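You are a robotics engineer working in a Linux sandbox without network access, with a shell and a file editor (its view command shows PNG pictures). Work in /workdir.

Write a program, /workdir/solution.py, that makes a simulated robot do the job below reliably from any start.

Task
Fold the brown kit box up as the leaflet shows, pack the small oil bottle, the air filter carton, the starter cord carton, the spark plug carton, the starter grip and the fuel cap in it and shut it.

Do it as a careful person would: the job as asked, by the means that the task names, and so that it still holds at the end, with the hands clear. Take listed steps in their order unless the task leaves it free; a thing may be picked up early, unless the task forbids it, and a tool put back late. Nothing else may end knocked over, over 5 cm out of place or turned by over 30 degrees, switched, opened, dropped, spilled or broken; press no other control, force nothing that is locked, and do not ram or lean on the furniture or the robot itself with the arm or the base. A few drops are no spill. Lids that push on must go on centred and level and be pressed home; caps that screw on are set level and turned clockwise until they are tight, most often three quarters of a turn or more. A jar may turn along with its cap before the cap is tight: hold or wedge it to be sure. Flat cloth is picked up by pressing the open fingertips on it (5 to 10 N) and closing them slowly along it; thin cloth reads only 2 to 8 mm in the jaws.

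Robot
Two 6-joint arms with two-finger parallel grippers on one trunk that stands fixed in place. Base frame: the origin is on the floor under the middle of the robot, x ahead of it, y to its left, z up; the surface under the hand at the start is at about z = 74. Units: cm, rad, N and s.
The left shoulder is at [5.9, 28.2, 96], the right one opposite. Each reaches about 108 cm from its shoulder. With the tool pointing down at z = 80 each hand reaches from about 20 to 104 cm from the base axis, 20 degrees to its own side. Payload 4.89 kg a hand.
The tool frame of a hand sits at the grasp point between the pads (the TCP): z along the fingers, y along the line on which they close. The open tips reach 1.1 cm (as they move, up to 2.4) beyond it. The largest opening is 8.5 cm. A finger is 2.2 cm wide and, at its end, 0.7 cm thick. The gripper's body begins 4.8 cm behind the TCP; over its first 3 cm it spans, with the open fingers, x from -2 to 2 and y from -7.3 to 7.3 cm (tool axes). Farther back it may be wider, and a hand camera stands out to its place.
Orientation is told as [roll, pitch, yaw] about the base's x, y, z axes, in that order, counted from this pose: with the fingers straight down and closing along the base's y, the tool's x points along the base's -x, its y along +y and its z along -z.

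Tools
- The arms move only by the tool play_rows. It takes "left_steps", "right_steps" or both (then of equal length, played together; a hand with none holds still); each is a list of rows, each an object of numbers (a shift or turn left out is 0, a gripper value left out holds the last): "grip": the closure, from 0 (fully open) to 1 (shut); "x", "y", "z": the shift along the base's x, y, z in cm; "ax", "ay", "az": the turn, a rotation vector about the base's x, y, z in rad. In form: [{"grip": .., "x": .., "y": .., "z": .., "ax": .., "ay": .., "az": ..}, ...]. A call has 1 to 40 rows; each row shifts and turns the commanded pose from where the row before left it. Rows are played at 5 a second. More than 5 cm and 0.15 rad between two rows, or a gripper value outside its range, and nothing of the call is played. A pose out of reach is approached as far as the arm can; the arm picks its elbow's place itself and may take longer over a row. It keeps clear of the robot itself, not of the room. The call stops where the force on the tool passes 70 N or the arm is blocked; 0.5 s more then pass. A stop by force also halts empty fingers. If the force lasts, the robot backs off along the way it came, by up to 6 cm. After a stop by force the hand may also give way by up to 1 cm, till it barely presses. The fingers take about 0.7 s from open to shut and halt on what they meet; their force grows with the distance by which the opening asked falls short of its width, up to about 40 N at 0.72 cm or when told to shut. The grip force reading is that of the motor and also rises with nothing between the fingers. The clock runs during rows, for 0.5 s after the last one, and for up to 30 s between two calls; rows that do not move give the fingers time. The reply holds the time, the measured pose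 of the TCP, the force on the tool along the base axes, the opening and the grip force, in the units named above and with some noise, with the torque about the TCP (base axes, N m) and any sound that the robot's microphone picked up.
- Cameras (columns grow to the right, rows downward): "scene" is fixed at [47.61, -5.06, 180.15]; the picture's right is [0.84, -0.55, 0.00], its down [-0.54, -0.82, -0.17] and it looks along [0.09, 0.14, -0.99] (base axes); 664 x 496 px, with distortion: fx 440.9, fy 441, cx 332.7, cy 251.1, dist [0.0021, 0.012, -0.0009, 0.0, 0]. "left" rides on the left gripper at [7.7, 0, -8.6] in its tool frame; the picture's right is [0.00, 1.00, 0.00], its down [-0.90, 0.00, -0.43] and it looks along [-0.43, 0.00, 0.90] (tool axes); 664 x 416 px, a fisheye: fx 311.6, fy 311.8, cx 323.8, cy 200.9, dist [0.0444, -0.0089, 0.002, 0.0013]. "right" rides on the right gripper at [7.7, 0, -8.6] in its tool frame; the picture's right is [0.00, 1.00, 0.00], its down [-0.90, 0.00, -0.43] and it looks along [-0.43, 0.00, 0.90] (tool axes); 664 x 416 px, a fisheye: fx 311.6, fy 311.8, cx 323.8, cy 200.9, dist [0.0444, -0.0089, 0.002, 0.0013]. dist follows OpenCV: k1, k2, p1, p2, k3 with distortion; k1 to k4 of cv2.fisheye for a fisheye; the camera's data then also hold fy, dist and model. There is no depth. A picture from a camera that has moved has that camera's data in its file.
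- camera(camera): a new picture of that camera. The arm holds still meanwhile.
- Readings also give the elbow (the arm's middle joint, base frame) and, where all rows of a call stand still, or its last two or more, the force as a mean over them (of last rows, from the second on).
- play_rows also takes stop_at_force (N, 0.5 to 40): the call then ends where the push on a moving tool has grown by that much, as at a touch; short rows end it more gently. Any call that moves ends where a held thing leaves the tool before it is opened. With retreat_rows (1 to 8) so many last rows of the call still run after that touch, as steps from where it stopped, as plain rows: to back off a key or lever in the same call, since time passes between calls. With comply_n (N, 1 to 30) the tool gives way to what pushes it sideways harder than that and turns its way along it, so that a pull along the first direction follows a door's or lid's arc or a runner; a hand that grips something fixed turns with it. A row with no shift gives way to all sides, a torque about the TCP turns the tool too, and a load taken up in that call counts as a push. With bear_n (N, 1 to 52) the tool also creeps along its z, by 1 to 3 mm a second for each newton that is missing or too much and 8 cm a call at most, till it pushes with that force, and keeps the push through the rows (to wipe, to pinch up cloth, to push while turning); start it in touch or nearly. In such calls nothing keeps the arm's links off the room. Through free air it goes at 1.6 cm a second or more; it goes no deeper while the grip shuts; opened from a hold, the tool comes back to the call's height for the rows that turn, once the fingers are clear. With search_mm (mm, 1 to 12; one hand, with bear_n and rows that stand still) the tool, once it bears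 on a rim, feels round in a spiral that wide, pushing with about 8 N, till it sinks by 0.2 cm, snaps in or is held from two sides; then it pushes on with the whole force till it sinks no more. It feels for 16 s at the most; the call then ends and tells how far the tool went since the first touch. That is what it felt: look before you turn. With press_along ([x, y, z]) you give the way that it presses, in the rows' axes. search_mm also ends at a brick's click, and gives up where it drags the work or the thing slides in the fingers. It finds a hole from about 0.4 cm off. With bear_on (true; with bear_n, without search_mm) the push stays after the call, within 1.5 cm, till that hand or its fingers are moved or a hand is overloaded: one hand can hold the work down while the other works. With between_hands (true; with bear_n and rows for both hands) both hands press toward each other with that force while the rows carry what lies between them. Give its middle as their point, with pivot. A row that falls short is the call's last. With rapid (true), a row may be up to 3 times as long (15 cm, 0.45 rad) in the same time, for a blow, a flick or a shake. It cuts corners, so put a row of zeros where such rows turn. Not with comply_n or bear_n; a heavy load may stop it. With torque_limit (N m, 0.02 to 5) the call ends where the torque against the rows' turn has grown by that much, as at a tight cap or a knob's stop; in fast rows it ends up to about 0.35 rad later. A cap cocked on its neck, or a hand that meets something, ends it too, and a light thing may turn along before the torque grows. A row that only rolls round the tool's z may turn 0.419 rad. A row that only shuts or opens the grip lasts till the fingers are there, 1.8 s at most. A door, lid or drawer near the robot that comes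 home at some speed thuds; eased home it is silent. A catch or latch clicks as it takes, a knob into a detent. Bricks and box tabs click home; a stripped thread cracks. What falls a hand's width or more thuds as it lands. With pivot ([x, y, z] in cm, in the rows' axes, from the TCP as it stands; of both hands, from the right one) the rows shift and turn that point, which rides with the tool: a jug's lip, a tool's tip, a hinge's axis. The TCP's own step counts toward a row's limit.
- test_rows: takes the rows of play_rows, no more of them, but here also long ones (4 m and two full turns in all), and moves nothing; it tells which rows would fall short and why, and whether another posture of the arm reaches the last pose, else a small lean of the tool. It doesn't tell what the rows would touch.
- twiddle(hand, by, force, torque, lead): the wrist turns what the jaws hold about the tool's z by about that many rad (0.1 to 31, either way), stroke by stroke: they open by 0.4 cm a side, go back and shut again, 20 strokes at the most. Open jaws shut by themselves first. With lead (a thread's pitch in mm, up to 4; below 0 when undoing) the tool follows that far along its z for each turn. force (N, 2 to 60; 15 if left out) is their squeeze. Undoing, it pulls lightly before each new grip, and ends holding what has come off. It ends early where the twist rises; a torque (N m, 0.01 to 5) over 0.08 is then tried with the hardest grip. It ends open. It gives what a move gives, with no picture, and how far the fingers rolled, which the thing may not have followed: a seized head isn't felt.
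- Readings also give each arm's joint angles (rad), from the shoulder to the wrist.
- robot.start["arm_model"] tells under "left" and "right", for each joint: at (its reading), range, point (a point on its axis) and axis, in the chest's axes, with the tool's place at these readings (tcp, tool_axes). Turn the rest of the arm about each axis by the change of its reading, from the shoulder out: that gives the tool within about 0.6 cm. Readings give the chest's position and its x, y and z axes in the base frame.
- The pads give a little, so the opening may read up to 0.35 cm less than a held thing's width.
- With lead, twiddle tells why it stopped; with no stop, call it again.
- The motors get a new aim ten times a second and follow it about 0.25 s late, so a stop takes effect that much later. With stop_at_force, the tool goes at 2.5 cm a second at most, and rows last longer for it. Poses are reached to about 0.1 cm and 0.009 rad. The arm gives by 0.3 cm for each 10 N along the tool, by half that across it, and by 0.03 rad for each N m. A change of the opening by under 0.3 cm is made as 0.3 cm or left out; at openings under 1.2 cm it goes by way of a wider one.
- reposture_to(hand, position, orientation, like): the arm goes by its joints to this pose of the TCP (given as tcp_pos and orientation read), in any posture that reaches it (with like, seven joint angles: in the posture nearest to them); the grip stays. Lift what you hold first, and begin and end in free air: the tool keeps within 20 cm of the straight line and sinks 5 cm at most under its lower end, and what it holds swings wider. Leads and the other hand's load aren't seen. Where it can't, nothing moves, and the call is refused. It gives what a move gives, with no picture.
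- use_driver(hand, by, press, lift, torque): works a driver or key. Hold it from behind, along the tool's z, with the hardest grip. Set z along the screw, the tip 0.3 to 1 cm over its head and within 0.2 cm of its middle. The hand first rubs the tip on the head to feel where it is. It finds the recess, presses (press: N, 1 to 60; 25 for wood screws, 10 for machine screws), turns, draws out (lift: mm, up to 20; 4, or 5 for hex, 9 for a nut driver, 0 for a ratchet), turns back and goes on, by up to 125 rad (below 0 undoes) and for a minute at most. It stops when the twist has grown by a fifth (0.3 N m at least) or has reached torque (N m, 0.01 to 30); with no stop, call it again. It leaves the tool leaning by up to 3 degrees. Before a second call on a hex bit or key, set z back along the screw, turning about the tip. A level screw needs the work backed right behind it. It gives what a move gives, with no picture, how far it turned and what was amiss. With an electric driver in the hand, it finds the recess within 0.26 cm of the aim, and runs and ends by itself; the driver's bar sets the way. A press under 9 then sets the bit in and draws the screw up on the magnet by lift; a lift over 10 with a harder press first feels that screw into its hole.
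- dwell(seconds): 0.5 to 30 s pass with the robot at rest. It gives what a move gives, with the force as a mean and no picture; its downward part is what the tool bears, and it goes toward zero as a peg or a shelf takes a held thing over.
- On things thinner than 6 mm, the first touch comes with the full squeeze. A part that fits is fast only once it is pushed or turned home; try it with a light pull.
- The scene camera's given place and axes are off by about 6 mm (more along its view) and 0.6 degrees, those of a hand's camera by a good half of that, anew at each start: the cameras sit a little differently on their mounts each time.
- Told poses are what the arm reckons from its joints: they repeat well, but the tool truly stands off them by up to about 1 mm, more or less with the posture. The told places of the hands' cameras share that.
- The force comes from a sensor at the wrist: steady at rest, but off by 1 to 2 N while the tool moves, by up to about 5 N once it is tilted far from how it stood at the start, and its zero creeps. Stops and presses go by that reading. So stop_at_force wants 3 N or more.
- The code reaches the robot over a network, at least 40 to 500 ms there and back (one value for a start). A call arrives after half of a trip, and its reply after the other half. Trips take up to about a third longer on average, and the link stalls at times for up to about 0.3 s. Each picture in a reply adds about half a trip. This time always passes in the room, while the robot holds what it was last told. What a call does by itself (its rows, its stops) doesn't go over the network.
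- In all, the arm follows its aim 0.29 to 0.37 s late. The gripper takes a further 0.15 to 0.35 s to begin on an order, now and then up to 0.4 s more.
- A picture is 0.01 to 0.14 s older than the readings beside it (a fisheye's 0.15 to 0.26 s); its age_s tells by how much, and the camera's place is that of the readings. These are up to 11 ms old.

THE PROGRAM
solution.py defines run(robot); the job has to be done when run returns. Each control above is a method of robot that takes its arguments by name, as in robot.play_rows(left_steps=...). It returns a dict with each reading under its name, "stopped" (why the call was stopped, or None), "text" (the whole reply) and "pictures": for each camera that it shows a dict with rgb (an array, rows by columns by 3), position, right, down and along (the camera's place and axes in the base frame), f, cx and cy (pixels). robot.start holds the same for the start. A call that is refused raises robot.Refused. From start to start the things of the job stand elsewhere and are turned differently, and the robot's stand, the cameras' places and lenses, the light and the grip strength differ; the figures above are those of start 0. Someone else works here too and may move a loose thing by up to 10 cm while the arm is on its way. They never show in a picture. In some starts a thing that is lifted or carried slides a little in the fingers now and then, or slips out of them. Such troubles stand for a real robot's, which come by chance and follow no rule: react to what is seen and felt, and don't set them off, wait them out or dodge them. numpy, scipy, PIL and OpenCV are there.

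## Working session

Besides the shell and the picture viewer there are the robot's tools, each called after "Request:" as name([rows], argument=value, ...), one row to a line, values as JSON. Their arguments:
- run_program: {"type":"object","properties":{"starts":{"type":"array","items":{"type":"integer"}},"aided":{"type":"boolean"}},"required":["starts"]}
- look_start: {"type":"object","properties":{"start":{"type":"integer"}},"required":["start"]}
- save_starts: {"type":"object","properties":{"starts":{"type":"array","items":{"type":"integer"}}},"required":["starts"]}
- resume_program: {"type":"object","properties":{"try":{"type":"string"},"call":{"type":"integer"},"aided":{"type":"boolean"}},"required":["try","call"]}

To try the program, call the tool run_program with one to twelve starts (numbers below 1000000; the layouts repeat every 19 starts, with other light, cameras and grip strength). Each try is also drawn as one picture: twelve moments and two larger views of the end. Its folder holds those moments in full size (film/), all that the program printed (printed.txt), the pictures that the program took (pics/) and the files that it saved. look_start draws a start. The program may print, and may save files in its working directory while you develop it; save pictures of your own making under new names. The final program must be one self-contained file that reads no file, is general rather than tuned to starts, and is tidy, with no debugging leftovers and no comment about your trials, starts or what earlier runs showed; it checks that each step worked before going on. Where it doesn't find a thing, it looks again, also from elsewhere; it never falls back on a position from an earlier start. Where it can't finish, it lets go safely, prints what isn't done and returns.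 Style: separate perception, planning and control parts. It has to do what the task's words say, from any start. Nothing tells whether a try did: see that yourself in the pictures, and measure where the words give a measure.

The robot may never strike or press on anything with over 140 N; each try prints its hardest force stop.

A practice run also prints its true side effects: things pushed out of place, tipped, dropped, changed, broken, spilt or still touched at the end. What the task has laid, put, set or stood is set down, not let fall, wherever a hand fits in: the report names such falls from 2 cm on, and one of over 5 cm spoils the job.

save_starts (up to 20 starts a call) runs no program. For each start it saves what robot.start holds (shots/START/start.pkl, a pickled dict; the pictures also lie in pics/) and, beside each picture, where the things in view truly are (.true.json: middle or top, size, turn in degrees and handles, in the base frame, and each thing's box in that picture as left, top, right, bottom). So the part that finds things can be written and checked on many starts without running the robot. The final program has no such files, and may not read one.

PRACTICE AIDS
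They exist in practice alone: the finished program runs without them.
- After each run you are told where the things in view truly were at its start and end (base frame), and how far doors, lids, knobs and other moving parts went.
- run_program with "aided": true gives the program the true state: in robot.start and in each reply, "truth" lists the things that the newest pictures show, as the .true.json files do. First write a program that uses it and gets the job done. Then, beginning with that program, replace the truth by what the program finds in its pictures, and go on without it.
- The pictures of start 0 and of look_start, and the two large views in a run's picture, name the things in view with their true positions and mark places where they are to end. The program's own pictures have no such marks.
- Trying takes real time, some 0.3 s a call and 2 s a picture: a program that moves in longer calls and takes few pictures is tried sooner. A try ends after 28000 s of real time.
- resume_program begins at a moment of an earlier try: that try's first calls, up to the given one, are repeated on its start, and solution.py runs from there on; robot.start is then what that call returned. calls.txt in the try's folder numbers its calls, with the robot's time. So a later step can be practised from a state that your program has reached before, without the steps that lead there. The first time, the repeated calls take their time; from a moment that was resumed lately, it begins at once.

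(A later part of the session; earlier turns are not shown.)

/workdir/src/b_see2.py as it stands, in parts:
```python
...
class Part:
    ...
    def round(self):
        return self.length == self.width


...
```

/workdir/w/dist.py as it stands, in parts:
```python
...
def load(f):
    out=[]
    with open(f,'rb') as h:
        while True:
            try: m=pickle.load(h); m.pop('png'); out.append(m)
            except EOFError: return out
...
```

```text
truly, at the end (base frame, cm): brown kit box wall top middle [52.5, 8.2, 79.2], turned to 92.9 degrees (shut 90.0, open 0.0); brown kit box lid middle [52.6, -0.4, 79.1], turned to 93.7 degrees (shut 90.0, open 0.0); brown kit box front wall middle [52.5, 8.5, 76.7], turned to 89.4 degrees (shut 90.0, open 0.0); brown kit box lid flap middle [52.5, 7.3, 76.8], turned to 86.0 degrees (shut 90.0, open 0.0); brown kit box inner wall middle [52.5, 7.8, 76.7], turned to 86.3 degrees (shut 90.0, open 0.0); brown kit box back wall middle [52.6, -8.0, 76.7], turned to 87.6 degrees (shut 90.0, open 0.0); brown kit box left lid wing middle [62.6, -0.1, 77.1], turned to 94.7 degrees (shut 90.0, open 0.0); brown kit box left side middle [63.2, 0.4, 76.7], turned to 89.7 degrees (shut 90.0, open 0.0); brown kit box right side middle [41.9, 0.3, 76.7], turned to 89.8 degrees (shut 90.0, open 0.0)
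truly, parts that move: brown kit box inner wall turns from 90 (shut) to 0 (open) degrees: -0 at the start, -0 to 109.2 on the way, 86.3 at the end; brown kit box wall top turns from 90 (shut) to 0 (open) degrees: -0 at the start, -0.1 to 97.7 on the way, 92.9 at the end; brown kit box front wall turns from 90 (shut) to 0 (open) degrees: -0 at the start, -0 to 90.5 on the way, 89.4 at the end; brown kit box right lid wing turns from 90 (shut) to 0 (open) degrees: 0 at the start, 0 to 164.2 on the way, 94.4 at the end; brown kit box right back ear turns from 90 (shut) to 0 (open) degrees: 0 at the start, -54.7 to 158.4 on the way, 89.5 at the end; brown kit box left front ear turns from 90 (shut) to 0 (open) degrees: -0 at the start, -53.6 to 157.9 on the way, 89.6 at the end; brown kit box lid turns from 90 (shut) to 0 (open) degrees: 0 at the start, -0.4 to 93.7 on the way, 93.7 at the end; brown kit box right front ear turns from 90 (shut) to 0 (open) degrees: -0 at the start, -54.7 to 156.9 on the way, 89.6 at the end
The box is folded, packed and shut.

start 107: the program ran to its end; ended at 627 s after 251 calls; force stops 0; side effects: none; picture: runs/055_start107/film.png
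truly, at the start (base frame, cm): brown kit box middle [55.9, 17.7, 74.1], turned -165.0 degrees; small oil bottle middle [58.7, -26.5, 75.0], turned 90.0 degrees; brown kit box inside top [56.0, 17.5, 74.3], turned -165.0 degrees; air filter carton middle [77.1, 50.1, 75.0], turned 8.0 degrees; starter cord carton middle [74.3, 40.7, 75.0], turned 178.0 degrees; spark plug carton middle [46.7, 41.9, 75.1], turned -114.0 degrees; starter grip middle [44.7, -20.3, 74.9], turned -130.0 degrees; fuel cap middle [72.1, -25.6, 75.0], turned 19.0 degrees; brown kit box lid middle [61.3, -2.5, 74.1], turned to 0.0 degrees (shut 90.0, open 0.0); brown kit box lid flap middle [63.8, -11.9, 74.1], turned to 0.0 degrees (shut 90.0, open 0.0); brown kit box left lid wing middle [73.1, 0.3, 74.1], turned to 0.0 degrees (shut 90.0, open 0.0); brown kit box right lid wing middle [49.6, -6.0, 74.1], turned to 0.0 degrees (shut 90.0, open 0.0); brown kit box back wall middle [58.7, 7.3, 74.1], turned to -0.0 degrees (shut 90.0, open 0.0); brown kit box left back ear middle [71.4, 10.8, 74.1], turned to 0.0 degrees (shut 90.0, open 0.0); brown kit box right back ear middle [45.9, 4.0, 74.1], turned to 0.0 degrees (shut 90.0, open 0.0); brown kit box left side middle [68.7, 21.1, 74.1], turned to 0.0 degrees (shut 90.0, open 0.0)
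truly, at the end (base frame, cm): brown kit box middle [53.3, 6.6, 74.1], turned 180.0 degrees; brown kit box wall top middle [53.4, 14.5, 79.2], turned to 90.6 degrees (shut 90.0, open 0.0); brown kit box lid middle [53.3, 5.9, 79.3], turned to 92.1 degrees (shut 90.0, open 0.0); brown kit box lid flap middle [53.4, 13.7, 77.2], turned to 87.6 degrees (shut 90.0, open 0.0); brown kit box front wall middle [53.4, 14.8, 76.7], turned to 89.4 degrees (shut 90.0, open 0.0); brown kit box inner wall middle [53.4, 14.1, 76.7], turned to 88.6 degrees (shut 90.0, open 0.0); brown kit box back wall middle [53.3, -1.6, 76.7], turned to 87.5 degrees (shut 90.0, open 0.0); brown kit box right lid wing middle [43.3, 6.3, 77.3], turned to 94.3 degrees (shut 90.0, open 0.0); brown kit box left side middle [64.0, 6.6, 76.7], turned to 89.6 degrees (shut 90.0, open 0.0); brown kit box right side middle [42.7, 6.7, 76.7], turned to 89.4 degrees (shut 90.0, open 0.0); box leaflet middle [93.5, 17.7, 87.3], turned -77.0 degrees
truly, parts that move: brown kit box lid turns from 90 (shut) to 0 (open) degrees: 0 at the start, -0.3 to 92.1 on the way, 92.1 at the end; brown kit box lid flap turns from 90 (shut) to 0 (open) degrees: 0 at the start, 0 to 124.2 on the way, 87.6 at the end; brown kit box left lid wing turns from 90 (shut) to 0 (open) degrees: 0 at the start, 0 to 165.9 on the way, 95.6 at the end; brown kit box right lid wing turns from 90 (shut) to 0 (open) degrees: 0 at the start, 0 to 163.8 on the way, 94.3 at the end; brown kit box back wall turns from 90 (shut) to 0 (open) degrees: -0 at the start, -0.1 to 90.5 on the way, 87.5 at the end; brown kit box left back ear turns from 90 (shut) to 0 (open) degrees: 0 at the start, -62.6 to 157.9 on the way, 89.4 at the end; brown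 kit box right back ear turns from 90 (shut) to 0 (open) degrees: 0 at the start, -56.3 to 157.8 on the way, 89.4 at the end; brown kit box left side turns from 90 (shut) to 0 (open) degrees: 0 at the start, 0 to 156.2 on the way, 89.6 at the end
The box is folded, packed and shut.

start 108: the program ran to its end; ended at 860 s after 418 calls; force stops 0; side effects: none; picture: runs/055_start108/film.png
truly, at the start (base frame, cm): brown kit box middle [55.4, 10.7, 74.1], turned 169.0 degrees; small oil bottle middle [66.2, -25.4, 75.0], turned -119.0 degrees; brown kit box inside top [55.3, 10.6, 74.3], turned 169.0 degrees; air filter carton middle [61.3, 36.6, 75.0], turned 173.0 degrees; starter cord carton middle [78.8, 43.3, 75.0], turned 60.0 degrees; spark plug carton middle [51.5, 37.2, 75.1], turned 164.0 degrees; starter grip middle [82.2, -32.2, 74.9], turned -67.0 degrees; fuel cap middle [57.7, -36.4, 75.0], turned 24.0 degrees; brown kit box inner wall middle [58.7, 26.9, 74.1], turned to -0.0 degrees (shut 90.0, open 0.0); brown kit box lid flap middle [49.3, -19.3, 74.1], turned to 0.0 degrees (shut 90.0, open 0.0); brown kit box wall top middle [58.1, 24.1, 74.1], turned to -0.0 degrees (shut 90.0, open 0.0); brown kit box lid middle [51.2, -9.8, 74.1], turned to 0.0 degrees (shut 90.0, open 0.0); brown kit box front wall middle [57.5, 21.3, 74.1], turned to -0.0 degrees (shut 90.0, open 0.0); brown kit box left front ear middle [70.5, 18.7, 74.1], turned to -0.0 degrees (shut 90.0, open 0.0); brown kit box left lid wing middle [63.1, -12.5, 74.1], turned to 0.0 degrees (shut 90.0, open 0.0); brown kit box right lid wing middle [39.2, -7.7, 74.1], turned to 0.0 degrees (shut 90.0, open 0.0)
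truly, at the end (base frame, cm): brown kit box middle [52.5, 7.8, 74.1], turned -179.0 degrees; small oil bottle middle [57.6, 4.8, 75.3], turned -179.0 degrees; brown kit box inside top [52.5, 7.6, 74.3], turned -179.0 degrees; air filter carton middle [46.6, 4.9, 75.3], turned -179.0 degrees; starter cord carton middle [58.5, 10.7, 75.3], turned 91.0 degrees; spark plug carton middle [50.9, 9.7, 75.4], turned 91.0 degrees; starter grip middle [46.5, 10.9, 75.2], turned -89.0 degrees; fuel cap middle [56.6, -20.7, 75.0], turned 11.0 degrees; brown kit box lid flap middle [53.2, -21.6, 79.4], turned to 48.5 degrees (shut 90.0, open 0.0); brown kit box left lid wing middle [63.0, -12.7, 78.3], turned to 96.2 degrees (shut 90.0, open 0.0); brown kit box lid middle [53.0, -12.9, 76.4], turned to -1.8 degrees (shut 90.0, open 0.0); brown kit box right lid wing middle [42.9, -13.2, 78.4], turned to 94.1 degrees (shut 90.0, open 0.0); brown kit box back wall middle [52.8, -2.9, 74.6], turned to 11.1 degrees (shut 90.0, open 0.0); brown kit box left back ear middle [60.5, 0.0, 76.7], turned to 87.9 degrees (shut 90.0, open 0.0); brown kit box right back ear middle [44.9, -0.3, 76.7], turned to 88.5 degrees (shut 90.0, open 0.0); brown kit box wall top middle [52.4, 15.6, 79.3], turned to 90.2 degrees (shut 90.0, open 0.0)
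truly, parts that move: brown kit box inner wall turns from 90 (shut) to 0 (open) degrees: -0 at the start, -0.8 to 108.6 on the way, 88.9 at the end; brown kit box lid flap turns from 90 (shut) to 0 (open) degrees: 0 at the start, 0 to 56.3 on the way, 48.5 at the end; brown kit box wall top turns from 90 (shut) to 0 (open) degrees: -0 at the start, -0 to 97.6 on the way, 90.2 at the end; brown kit box lid turns from 90 (shut) to 0 (open) degrees: 0 at the start, -3.5 to 0.2 on the way, -1.8 at the end; brown kit box front wall turns from 90 (shut) to 0 (open) degrees: -0 at the start, -0 to 90.4 on the way, 89.4 at the end; brown kit box left front ear turns from 90 (shut) to 0 (open) degrees: -0 at the start, -56.8 to 159.2 on the way, 89.6 at the end; brown kit box left lid wing turns from 90 (shut) to 0 (open) degrees: 0 at the start, 0 to 166.6 on the way, 96.2 at the end; brown kit box right lid wing turns from 90 (shut) to 0 (open) degrees: 0 at the start, 0 to 163 on the way, 94.1 at the end
Stopped because the fuel cap could not be made out. Not done: packing, shutting the lid.

start 109: the program ran to its end; ended at 676 s after 236 calls; force stops 0; side effects: none; picture: runs/055_start109/film.png
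truly, at the start (base frame, cm): brown kit box middle [70.7, 8.8, 74.1], turned -177.0 degrees; small oil bottle middle [60.9, -34.9, 75.0], turned 138.0 degrees; brown kit box inside top [70.7, 8.6, 74.3], turned -177.0 degrees; air filter carton middle [71.6, 36.2, 75.0], turned -86.0 degrees; starter cord carton middle [66.6, 48.0, 75.0], turned -164.0 degrees; spark plug carton middle [54.9, 40.0, 75.1], turned 32.0 degrees; starter grip middle [53.9, -22.1, 74.9], turned 113.0 degrees; fuel cap middle [88.2, -27.0, 75.0], turned 113.0 degrees; brown kit box inner wall middle [69.8, 25.2, 74.1], turned to -0.0 degrees (shut 90.0, open 0.0); brown kit box wall top middle [69.9, 22.4, 74.1], turned to -0.0 degrees (shut 90.0, open 0.0); brown kit box right front ear middle [56.9, 18.8, 74.1], turned to -0.0 degrees (shut 90.0, open 0.0); brown kit box front wall middle [70.1, 19.5, 74.1], turned to -0.0 degrees (shut 90.0, open 0.0); brown kit box right lid wing middle [59.8, -13.1, 74.1], turned to 0.0 degrees (shut 90.0, open 0.0); brown kit box right side middle [57.5, 8.0, 74.1], turned to 0.0 degrees (shut 90.0, open 0.0); brown kit box right back ear middle [58.1, -2.6, 74.1], turned to 0.0 degrees (shut 90.0, open 0.0); brown kit box left front ear middle [83.3, 20.3, 74.1], turned to -0.0 degrees (shut 90.0, open 0.0)
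truly, at the end (base frame, cm): brown kit box wall top middle [62.7, 15.9, 79.3], turned to 89.8 degrees (shut 90.0, open 0.0); brown kit box lid middle [62.9, 7.3, 79.3], turned to 92.0 degrees (shut 90.0, open 0.0); brown kit box lid flap middle [62.7, 15.0, 77.3], turned to 87.6 degrees (shut 90.0, open 0.0); brown kit box inner wall middle [62.7, 15.5, 76.7], turned to 89.5 degrees (shut 90.0, open 0.0); brown kit box front wall middle [62.7, 16.2, 76.7], turned to 89.4 degrees (shut 90.0, open 0.0); brown kit box back wall middle [63.1, -0.2, 76.7], turned to 87.5 degrees (shut 90.0, open 0.0); brown kit box left side middle [73.6, 8.3, 76.7], turned to 89.2 degrees (shut 90.0, open 0.0); brown kit box right side middle [52.2, 7.8, 76.7], turned to 89.2 degrees (shut 90.0, open 0.0); box leaflet middle [103.7, -3.7, 87.3], turned -92.0 degrees
truly, parts that move: brown kit box inner wall turns from 90 (shut) to 0 (open) degrees: -0 at the start, -0 to 109.2 on the way, 89.5 at the end; brown kit box wall top turns from 90 (shut) to 0 (open) degrees: -0 at the start, -0 to 97.4 on the way, 89.8 at the end; brown kit box right front ear turns from 90 (shut) to 0 (open) degrees: -0 at the start, -45.7 to 158.9 on the way, 90.5 at the end; brown kit box front wall turns from 90 (shut) to 0 (open) degrees: -0 at the start, -0 to 90.5 on the way, 89.4 at the end; brown kit box right lid wing turns from 90 (shut) to 0 (open) degrees: 0 at the start, 0 to 162.1 on the way, 93.4 at the end; brown kit box right side turns from 90 (shut) to 0 (open) degrees: 0 at the start, 0 to 151.3 on the way, 89.2 at the end; brown kit box right back ear turns from 90 (shut) to 0 (open) degrees: 0 at the start, -45.6 to 159.3 on the way, 89.4 at the end; brown kit box left front ear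 turns from 90 (shut) to 0 (open) degrees: -0 at the start, -52.2 to 158.2 on the way, 89.6 at the end
The box is folded, packed and shut.

start 110: the program ran to its end; ended at 605 s after 237 calls; force stops 0; side effects: none; picture: runs/055_start110/film.png
truly, at the start (base frame, cm): brown kit box middle [55.2, -2.7, 74.1], turned -168.0 degrees; small oil bottle middle [41.1, -27.2, 75.0], turned 154.0 degrees; brown kit box inside top [55.2, -2.8, 74.3], turned -168.0 degrees; air filter carton middle [42.8, 35.9, 75.0], turned 148.0 degrees; starter cord carton middle [64.4, 40.8, 75.0], turned 111.0 degrees; spark plug carton middle [53.7, 35.1, 75.1], turned 10.0 degrees; starter grip middle [48.6, -43.2, 74.9], turned 166.0 degrees; fuel cap middle [40.9, -38.2, 75.0], turned -31.0 degrees; brown kit box lid middle [59.6, -23.1, 74.1], turned to 0.0 degrees (shut 90.0, open 0.0); brown kit box left lid wing middle [71.6, -20.8, 74.1], turned to 0.0 degrees (shut 90.0, open 0.0); brown kit box back wall middle [57.5, -13.1, 74.1], turned to -0.0 degrees (shut 90.0, open 0.0); brown kit box lid flap middle [61.7, -32.6, 74.1], turned to 0.0 degrees (shut 90.0, open 0.0); brown kit box left front ear middle [65.8, 10.7, 74.1], turned to -0.0 degrees (shut 90.0, open 0.0); brown kit box left back ear middle [70.4, -10.3, 74.1], turned to 0.0 degrees (shut 90.0, open 0.0); brown kit box right lid wing middle [47.8, -26.0, 74.1], turned to 0.0 degrees (shut 90.0, open 0.0); brown kit box right back ear middle [44.6, -15.9, 74.1], turned to 0.0 degrees (shut 90.0, open 0.0)
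truly, at the end (base frame, cm): brown kit box middle [48.3, -0.1, 74.1], turned -180.0 degrees; brown kit box wall top middle [48.3, 7.7, 79.2], turned to 91.5 degrees (shut 90.0, open 0.0); brown kit box lid middle [48.3, -0.8, 79.3], turned to 92.1 degrees (shut 90.0, open 0.0); brown kit box lid flap middle [48.3, 6.9, 77.2], turned to 87.5 degrees (shut 90.0, open 0.0); brown kit box front wall middle [48.3, 8.1, 76.7], turned to 89.4 degrees (shut 90.0, open 0.0); brown kit box inner wall middle [48.3, 7.4, 76.7], turned to 87.7 degrees (shut 90.0, open 0.0); brown kit box back wall middle [48.3, -8.4, 76.7], turned to 87.5 degrees (shut 90.0, open 0.0); brown kit box right lid wing middle [38.3, -0.5, 77.3], turned to 94.8 degrees (shut 90.0, open 0.0); brown kit box left side middle [59.0, -0.1, 76.7], turned to 89.4 degrees (shut 90.0, open 0.0); brown kit box right side middle [37.6, -0.1, 76.7], turned to 89.4 degrees (shut 90.0, open 0.0); box leaflet middle [84.6, 0.1, 87.3], turned -89.0 degrees
truly, parts that move: brown kit box lid turns from 90 (shut) to 0 (open) degrees: 0 at the start, -0.4 to 92.1 on the way, 92.1 at the end; brown kit box left lid wing turns from 90 (shut) to 0 (open) degrees: 0 at the start, 0 to 165.4 on the way, 95.2 at the end; brown kit box back wall turns from 90 (shut) to 0 (open) degrees: -0 at the start, -0.1 to 90.5 on the way, 87.5 at the end; brown kit box lid flap turns from 90 (shut) to 0 (open) degrees: 0 at the start, 0 to 124.2 on the way, 87.5 at the end; brown kit box left front ear turns from 90 (shut) to 0 (open) degrees: -0 at the start, -56.3 to 158.8 on the way, 89.6 at the end; brown kit box left back ear turns from 90 (shut) to 0 (open) degrees: 0 at the start, -56.2 to 157.9 on the way, 89.4 at the end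; brown kit box right lid wing turns from 90 (shut) to 0 (open) degrees: 0 at the start, 0 to 165.5 on the way, 94.8 at the end; brown kit box right back ear turns from 90 (shut) to 0 (open) degrees: 0 at the start, -59.3 to 157.4 on the way, 89.4 at the end
The box is folded, packed and shut.

start 111: the program ran to its end; ended at 630 s after 252 calls; force stops 0; side effects: none; picture: runs/055_start111/film.png
truly, at the start (base frame, cm): brown kit box middle [74.1, -6.5, 74.1], turned 22.0 degrees; small oil bottle middle [67.9, -31.9, 75.0], turned -151.0 degrees; brown kit box inside top [74.0, -6.3, 74.3], turned 22.0 degrees; air filter carton middle [72.5, 53.1, 75.0], turned 77.0 degrees; starter cord carton middle [80.3, 41.0, 75.0], turned 154.0 degrees; spark plug carton middle [60.0, 43.5, 75.1], turned -44.0 degrees; starter grip middle [57.3, -27.4, 74.9], turned -34.0 degrees; fuel cap middle [93.4, -27.9, 75.0], turned 100.0 degrees; brown kit box lid flap middle [62.4, 21.9, 74.1], turned to 0.0 degrees (shut 90.0, open 0.0); brown kit box left front ear middle [65.9, -21.4, 74.1], turned to -0.0 degrees (shut 90.0, open 0.0); brown kit box lid middle [66.1, 12.9, 74.1], turned to 0.0 degrees (shut 90.0, open 0.0); brown kit box right lid wing middle [77.2, 17.8, 74.1], turned to 0.0 degrees (shut 90.0, open 0.0); brown kit box left side middle [61.8, -11.5, 74.1], turned to 0.0 degrees (shut 90.0, open 0.0); brown kit box left lid wing middle [54.7, 8.6, 74.1], turned to 0.0 degrees (shut 90.0, open 0.0); brown kit box front wall middle [78.1, -16.4, 74.1], turned to -0.0 degrees (shut 90.0, open 0.0); brown kit box wall top middle [79.2, -19.1, 74.1], turned to -0.0 degrees (shut 90.0, open 0.0)
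truly, at the end (base frame, cm): brown kit box wall top middle [63.8, -15.0, 79.2], turned to 91.4 degrees (shut 90.0, open 0.0); brown kit box lid middle [63.5, -6.4, 79.3], turned to 92.1 degrees (shut 90.0, open 0.0); brown kit box lid flap middle [63.8, -14.1, 77.2], turned to 87.3 degrees (shut 90.0, open 0.0); brown kit box front wall middle [63.8, -15.3, 76.7], turned to 89.5 degrees (shut 90.0, open 0.0); brown kit box inner wall middle [63.8, -14.6, 76.7], turned to 88.1 degrees (shut 90.0, open 0.0); brown kit box back wall middle [63.2, 1.2, 76.7], turned to 87.5 degrees (shut 90.0, open 0.0); brown kit box left lid wing middle [53.4, -7.1, 77.3], turned to 94.1 degrees (shut 90.0, open 0.0); brown kit box right side middle [74.2, -6.7, 76.7], turned to 89.3 degrees (shut 90.0, open 0.0); brown kit box left side middle [52.8, -7.5, 76.7], turned to 89.3 degrees (shut 90.0, open 0.0)
truly, parts that move: brown kit box lid flap turns from 90 (shut) to 0 (open) degrees: 0 at the start, 0 to 119.4 on the way, 87.3 at the end; brown kit box left front ear turns from 90 (shut) to 0 (open) degrees: -0 at the start, -38.9 to 158.2 on the way, 89.6 at the end; brown kit box lid turns from 90 (shut) to 0 (open) degrees: 0 at the start, -0.3 to 92.1 on the way, 92.1 at the end; brown kit box right lid wing turns from 90 (shut) to 0 (open) degrees: 0 at the start, 0 to 169.1 on the way, 97.1 at the end; brown kit box left side turns from 90 (shut) to 0 (open) degrees: 0 at the start, 0 to 149.6 on the way, 89.3 at the end; brown kit box left lid wing turns from 90 (shut) to 0 (open) degrees: 0 at the start, 0 to 164 on the way, 94.1 at the end; brown kit box front wall turns from 90 (shut) to 0 (open) degrees: -0 at the start, -0 to 90.5 on the way, 89.5 at the end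; brown kit box wall top turns from 90 (shut) to 0 (open) degrees: -0 at the start, -0 to 97.7 on the way, 91.4 at the end
The box is folded, packed and shut.
```

View /workdir/runs/055_start108/film.png

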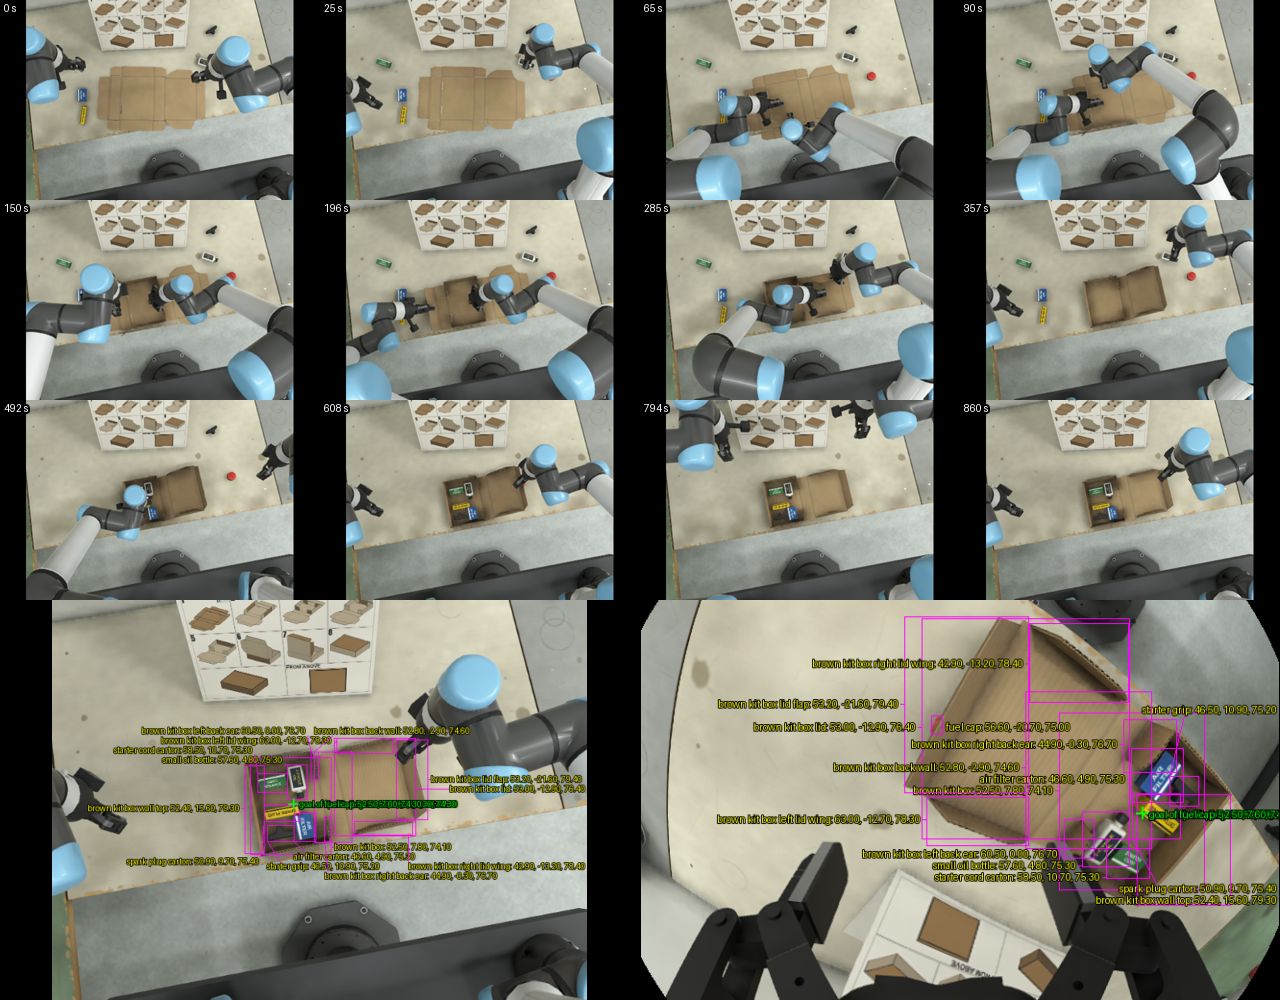

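```bash
cd /workdir/runs/055_start108; ls; ls film; ls pics | grep png | tr '\n' ' ' | cut -c1-1500; echo; sed -n 1,4p calls.txt | cut -c1-300; sed -n 100,150p calls.txt | cut -c1-160
```

```text
calls.txt
film
film.png
pics
printed.txt
solution.py
00_0s.png
01_25s.png
02_65s.png
03_90s.png
04_150s.png
05_196s.png
06_285s.png
07_357s.png
08_492s.png
09_608s.png
10_794s.png
11_860s.png
000_left.png 000_right.png 000_scene.png 004_left.png 005_right.png 007_left.png 008_right.png 011_left.png 012_right.png 016_right.png 034_left.png 035_right.png 040_right.png 065_right.png 067_right.png 075_right.png 082_left.png 090_left.png 110_left.png 112_left.png 113_right.png 138_right.png 150_right.png 158_right.png 160_left.png 161_right.png 165_right.png 176_left.png 177_right.png 180_left.png 188_left.png 191_left.png 202_left.png 203_right.png 206_left.png 218_left.png 219_right.png 222_left.png 233_left.png 234_right.png 237_right.png 245_left.png 246_right.png 249_right.png 252_right.png 263_left.png 264_right.png 267_right.png 275_left.png 276_right.png 279_right.png 282_left.png 283_right.png 285_left.png 286_right.png 288_left.png 289_right.png 293_right.png 299_right.png 302_left.png 303_right.png 305_left.png 306_right.png 308_left.png 309_right.png 312_left.png 313_right.png 316_left.png 317_right.png 319_left.png 320_right.png 323_right.png 326_left.png 327_right.png 329_left.png 330_right.png 332_left.png 333_right.png 336_left.png 337_right.png 339_left.png 341_right.png 343_left.png 344_right.png 347_right.png 350_left.png 351_right.png 353_left.png 354_right.png 356_left.png 357_right.png 360_left.png 361_right.png 363_left.png 364_right.png 367_left.png 368_right.png 371_right.png 374_left.png 375_right.png 377_left.png 378_right.png 380_left.png 381_right.png 384_left.png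 385_right.png 387_left.png 388_right.png 390_left.png 391_right.png 395_right

1 1.6 s play_rows
2 5.3 s play_rows
3 5.4 s camera
4 5.6 s camera
100 269.4 s play_rows
101 271.6 s play_rows
102 274.7 s play_rows
103 276.1 s play_rows
104 284.8 s play_rows
105 287.7 s play_rows
106 289.1 s play_rows
107 291.4 s play_rows
108 291.5 s camera
109 293.5 s play_rows
110 294.9 s play_rows
111 298.0 s play_rows
112 300.4 s play_rows
113 302.5 s play_rows
114 305.7 s play_rows
115 307.0 s play_rows
116 314.3 s play_rows
117 318.2 s play_rows
118 318.3 s camera
119 320.7 s play_rows
120 321.9 s play_rows
121 328.6 s play_rows
122 337.3 s play_rows
123 341.3 s play_rows
124 345.2 s play_rows
125 345.3 s camera
126 350.6 s play_rows
127 350.7 s camera
128 350.9 s camera
129 353.7 s play_rows
130 357.5 s play_rows
131 357.6 s camera
132 359.6 s play_rows
133 361.6 s play_rows
134 363.9 s play_rows
135 370.3 s play_rows
136 371.8 s play_rows
137 376.4 s play_rows
138 378.5 s play_rows
139 380.1 s play_rows
140 384.0 s play_rows
141 384.1 s camera
142 384.2 s camera
143 387.4 s play_rows
144 392.3 s play_rows
145 392.4 s camera
146 394.4 s play_rows
147 396.2 s play_rows
148 398.7 s play_rows
149 401.7 s play_rows
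150 402.8 s play_rows
```

```bash
cd /workdir/runs/055_start108; ls pics | grep png | tail -5; sed -n 205,262p calls.txt | awk '{printf "%s:%s:%s ",$1,$2,substr($4,1,4)}'; echo; python - <<'E'
import cv2,json,numpy as np
n=['245_left','246_right','249_right','252_right','264_right','267_right','276_right','279_right','293_right']
ims=[]
for k in n:
    im=cv2.imread(f'pics/{k}.png'); j=json.load(open(f'pics/{k}.json')); cv2.putText(im,k+' '+str(np.round(j['position'])),(5,20),0,.6,(0,255,255),2); ims.append(cv2.resize(im,None,fx=.72,fy=.72,interpolation=cv2.INTER_AREA))
cv2.imwrite('/workdir/w/r.png',np.vstack([np.hstack(ims[k:k+3]) for k in(0,3,6)]))
E
```

```text
459_left.png
460_right.png
462_left.png
463_right.png
466_right.png
205:518.8:came 206:521.6:play 207:526.0:play 208:526.0:came 209:527.4:play 210:529.5:play 211:529.6:came 212:531.7:play 213:533.5:play 214:536.0:play 215:544.4:play 216:545.9:play 217:550.5:play 218:552.6:play 219:554.2:play 220:557.1:play 221:557.2:came 222:557.4:came 223:560.4:play 224:564.1:play 225:564.2:came 226:566.3:play 227:568.2:play 228:570.6:play 229:574.2:play 230:575.2:play 231:578.7:play 232:578.8:came 233:579.0:came 234:581.8:play 235:585.5:play 236:585.6:came 237:587.0:play 238:591.8:play 239:591.9:came 240:592.0:came 241:595.8:play 242:595.9:came 243:596.0:came 244:599.9:play 245:599.9:came 246:600.1:came 247:603.0:play 248:608.1:play 249:608.2:came 250:610.5:play 251:612.1:play 252:615.0:play 253:616.2:play 254:618.5:play 255:618.6:came 256:620.0:play 257:624.8:play 258:625.1:came 259:625.2:came 260:629.0:play 261:629.1:came 262:629.2:came 
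```

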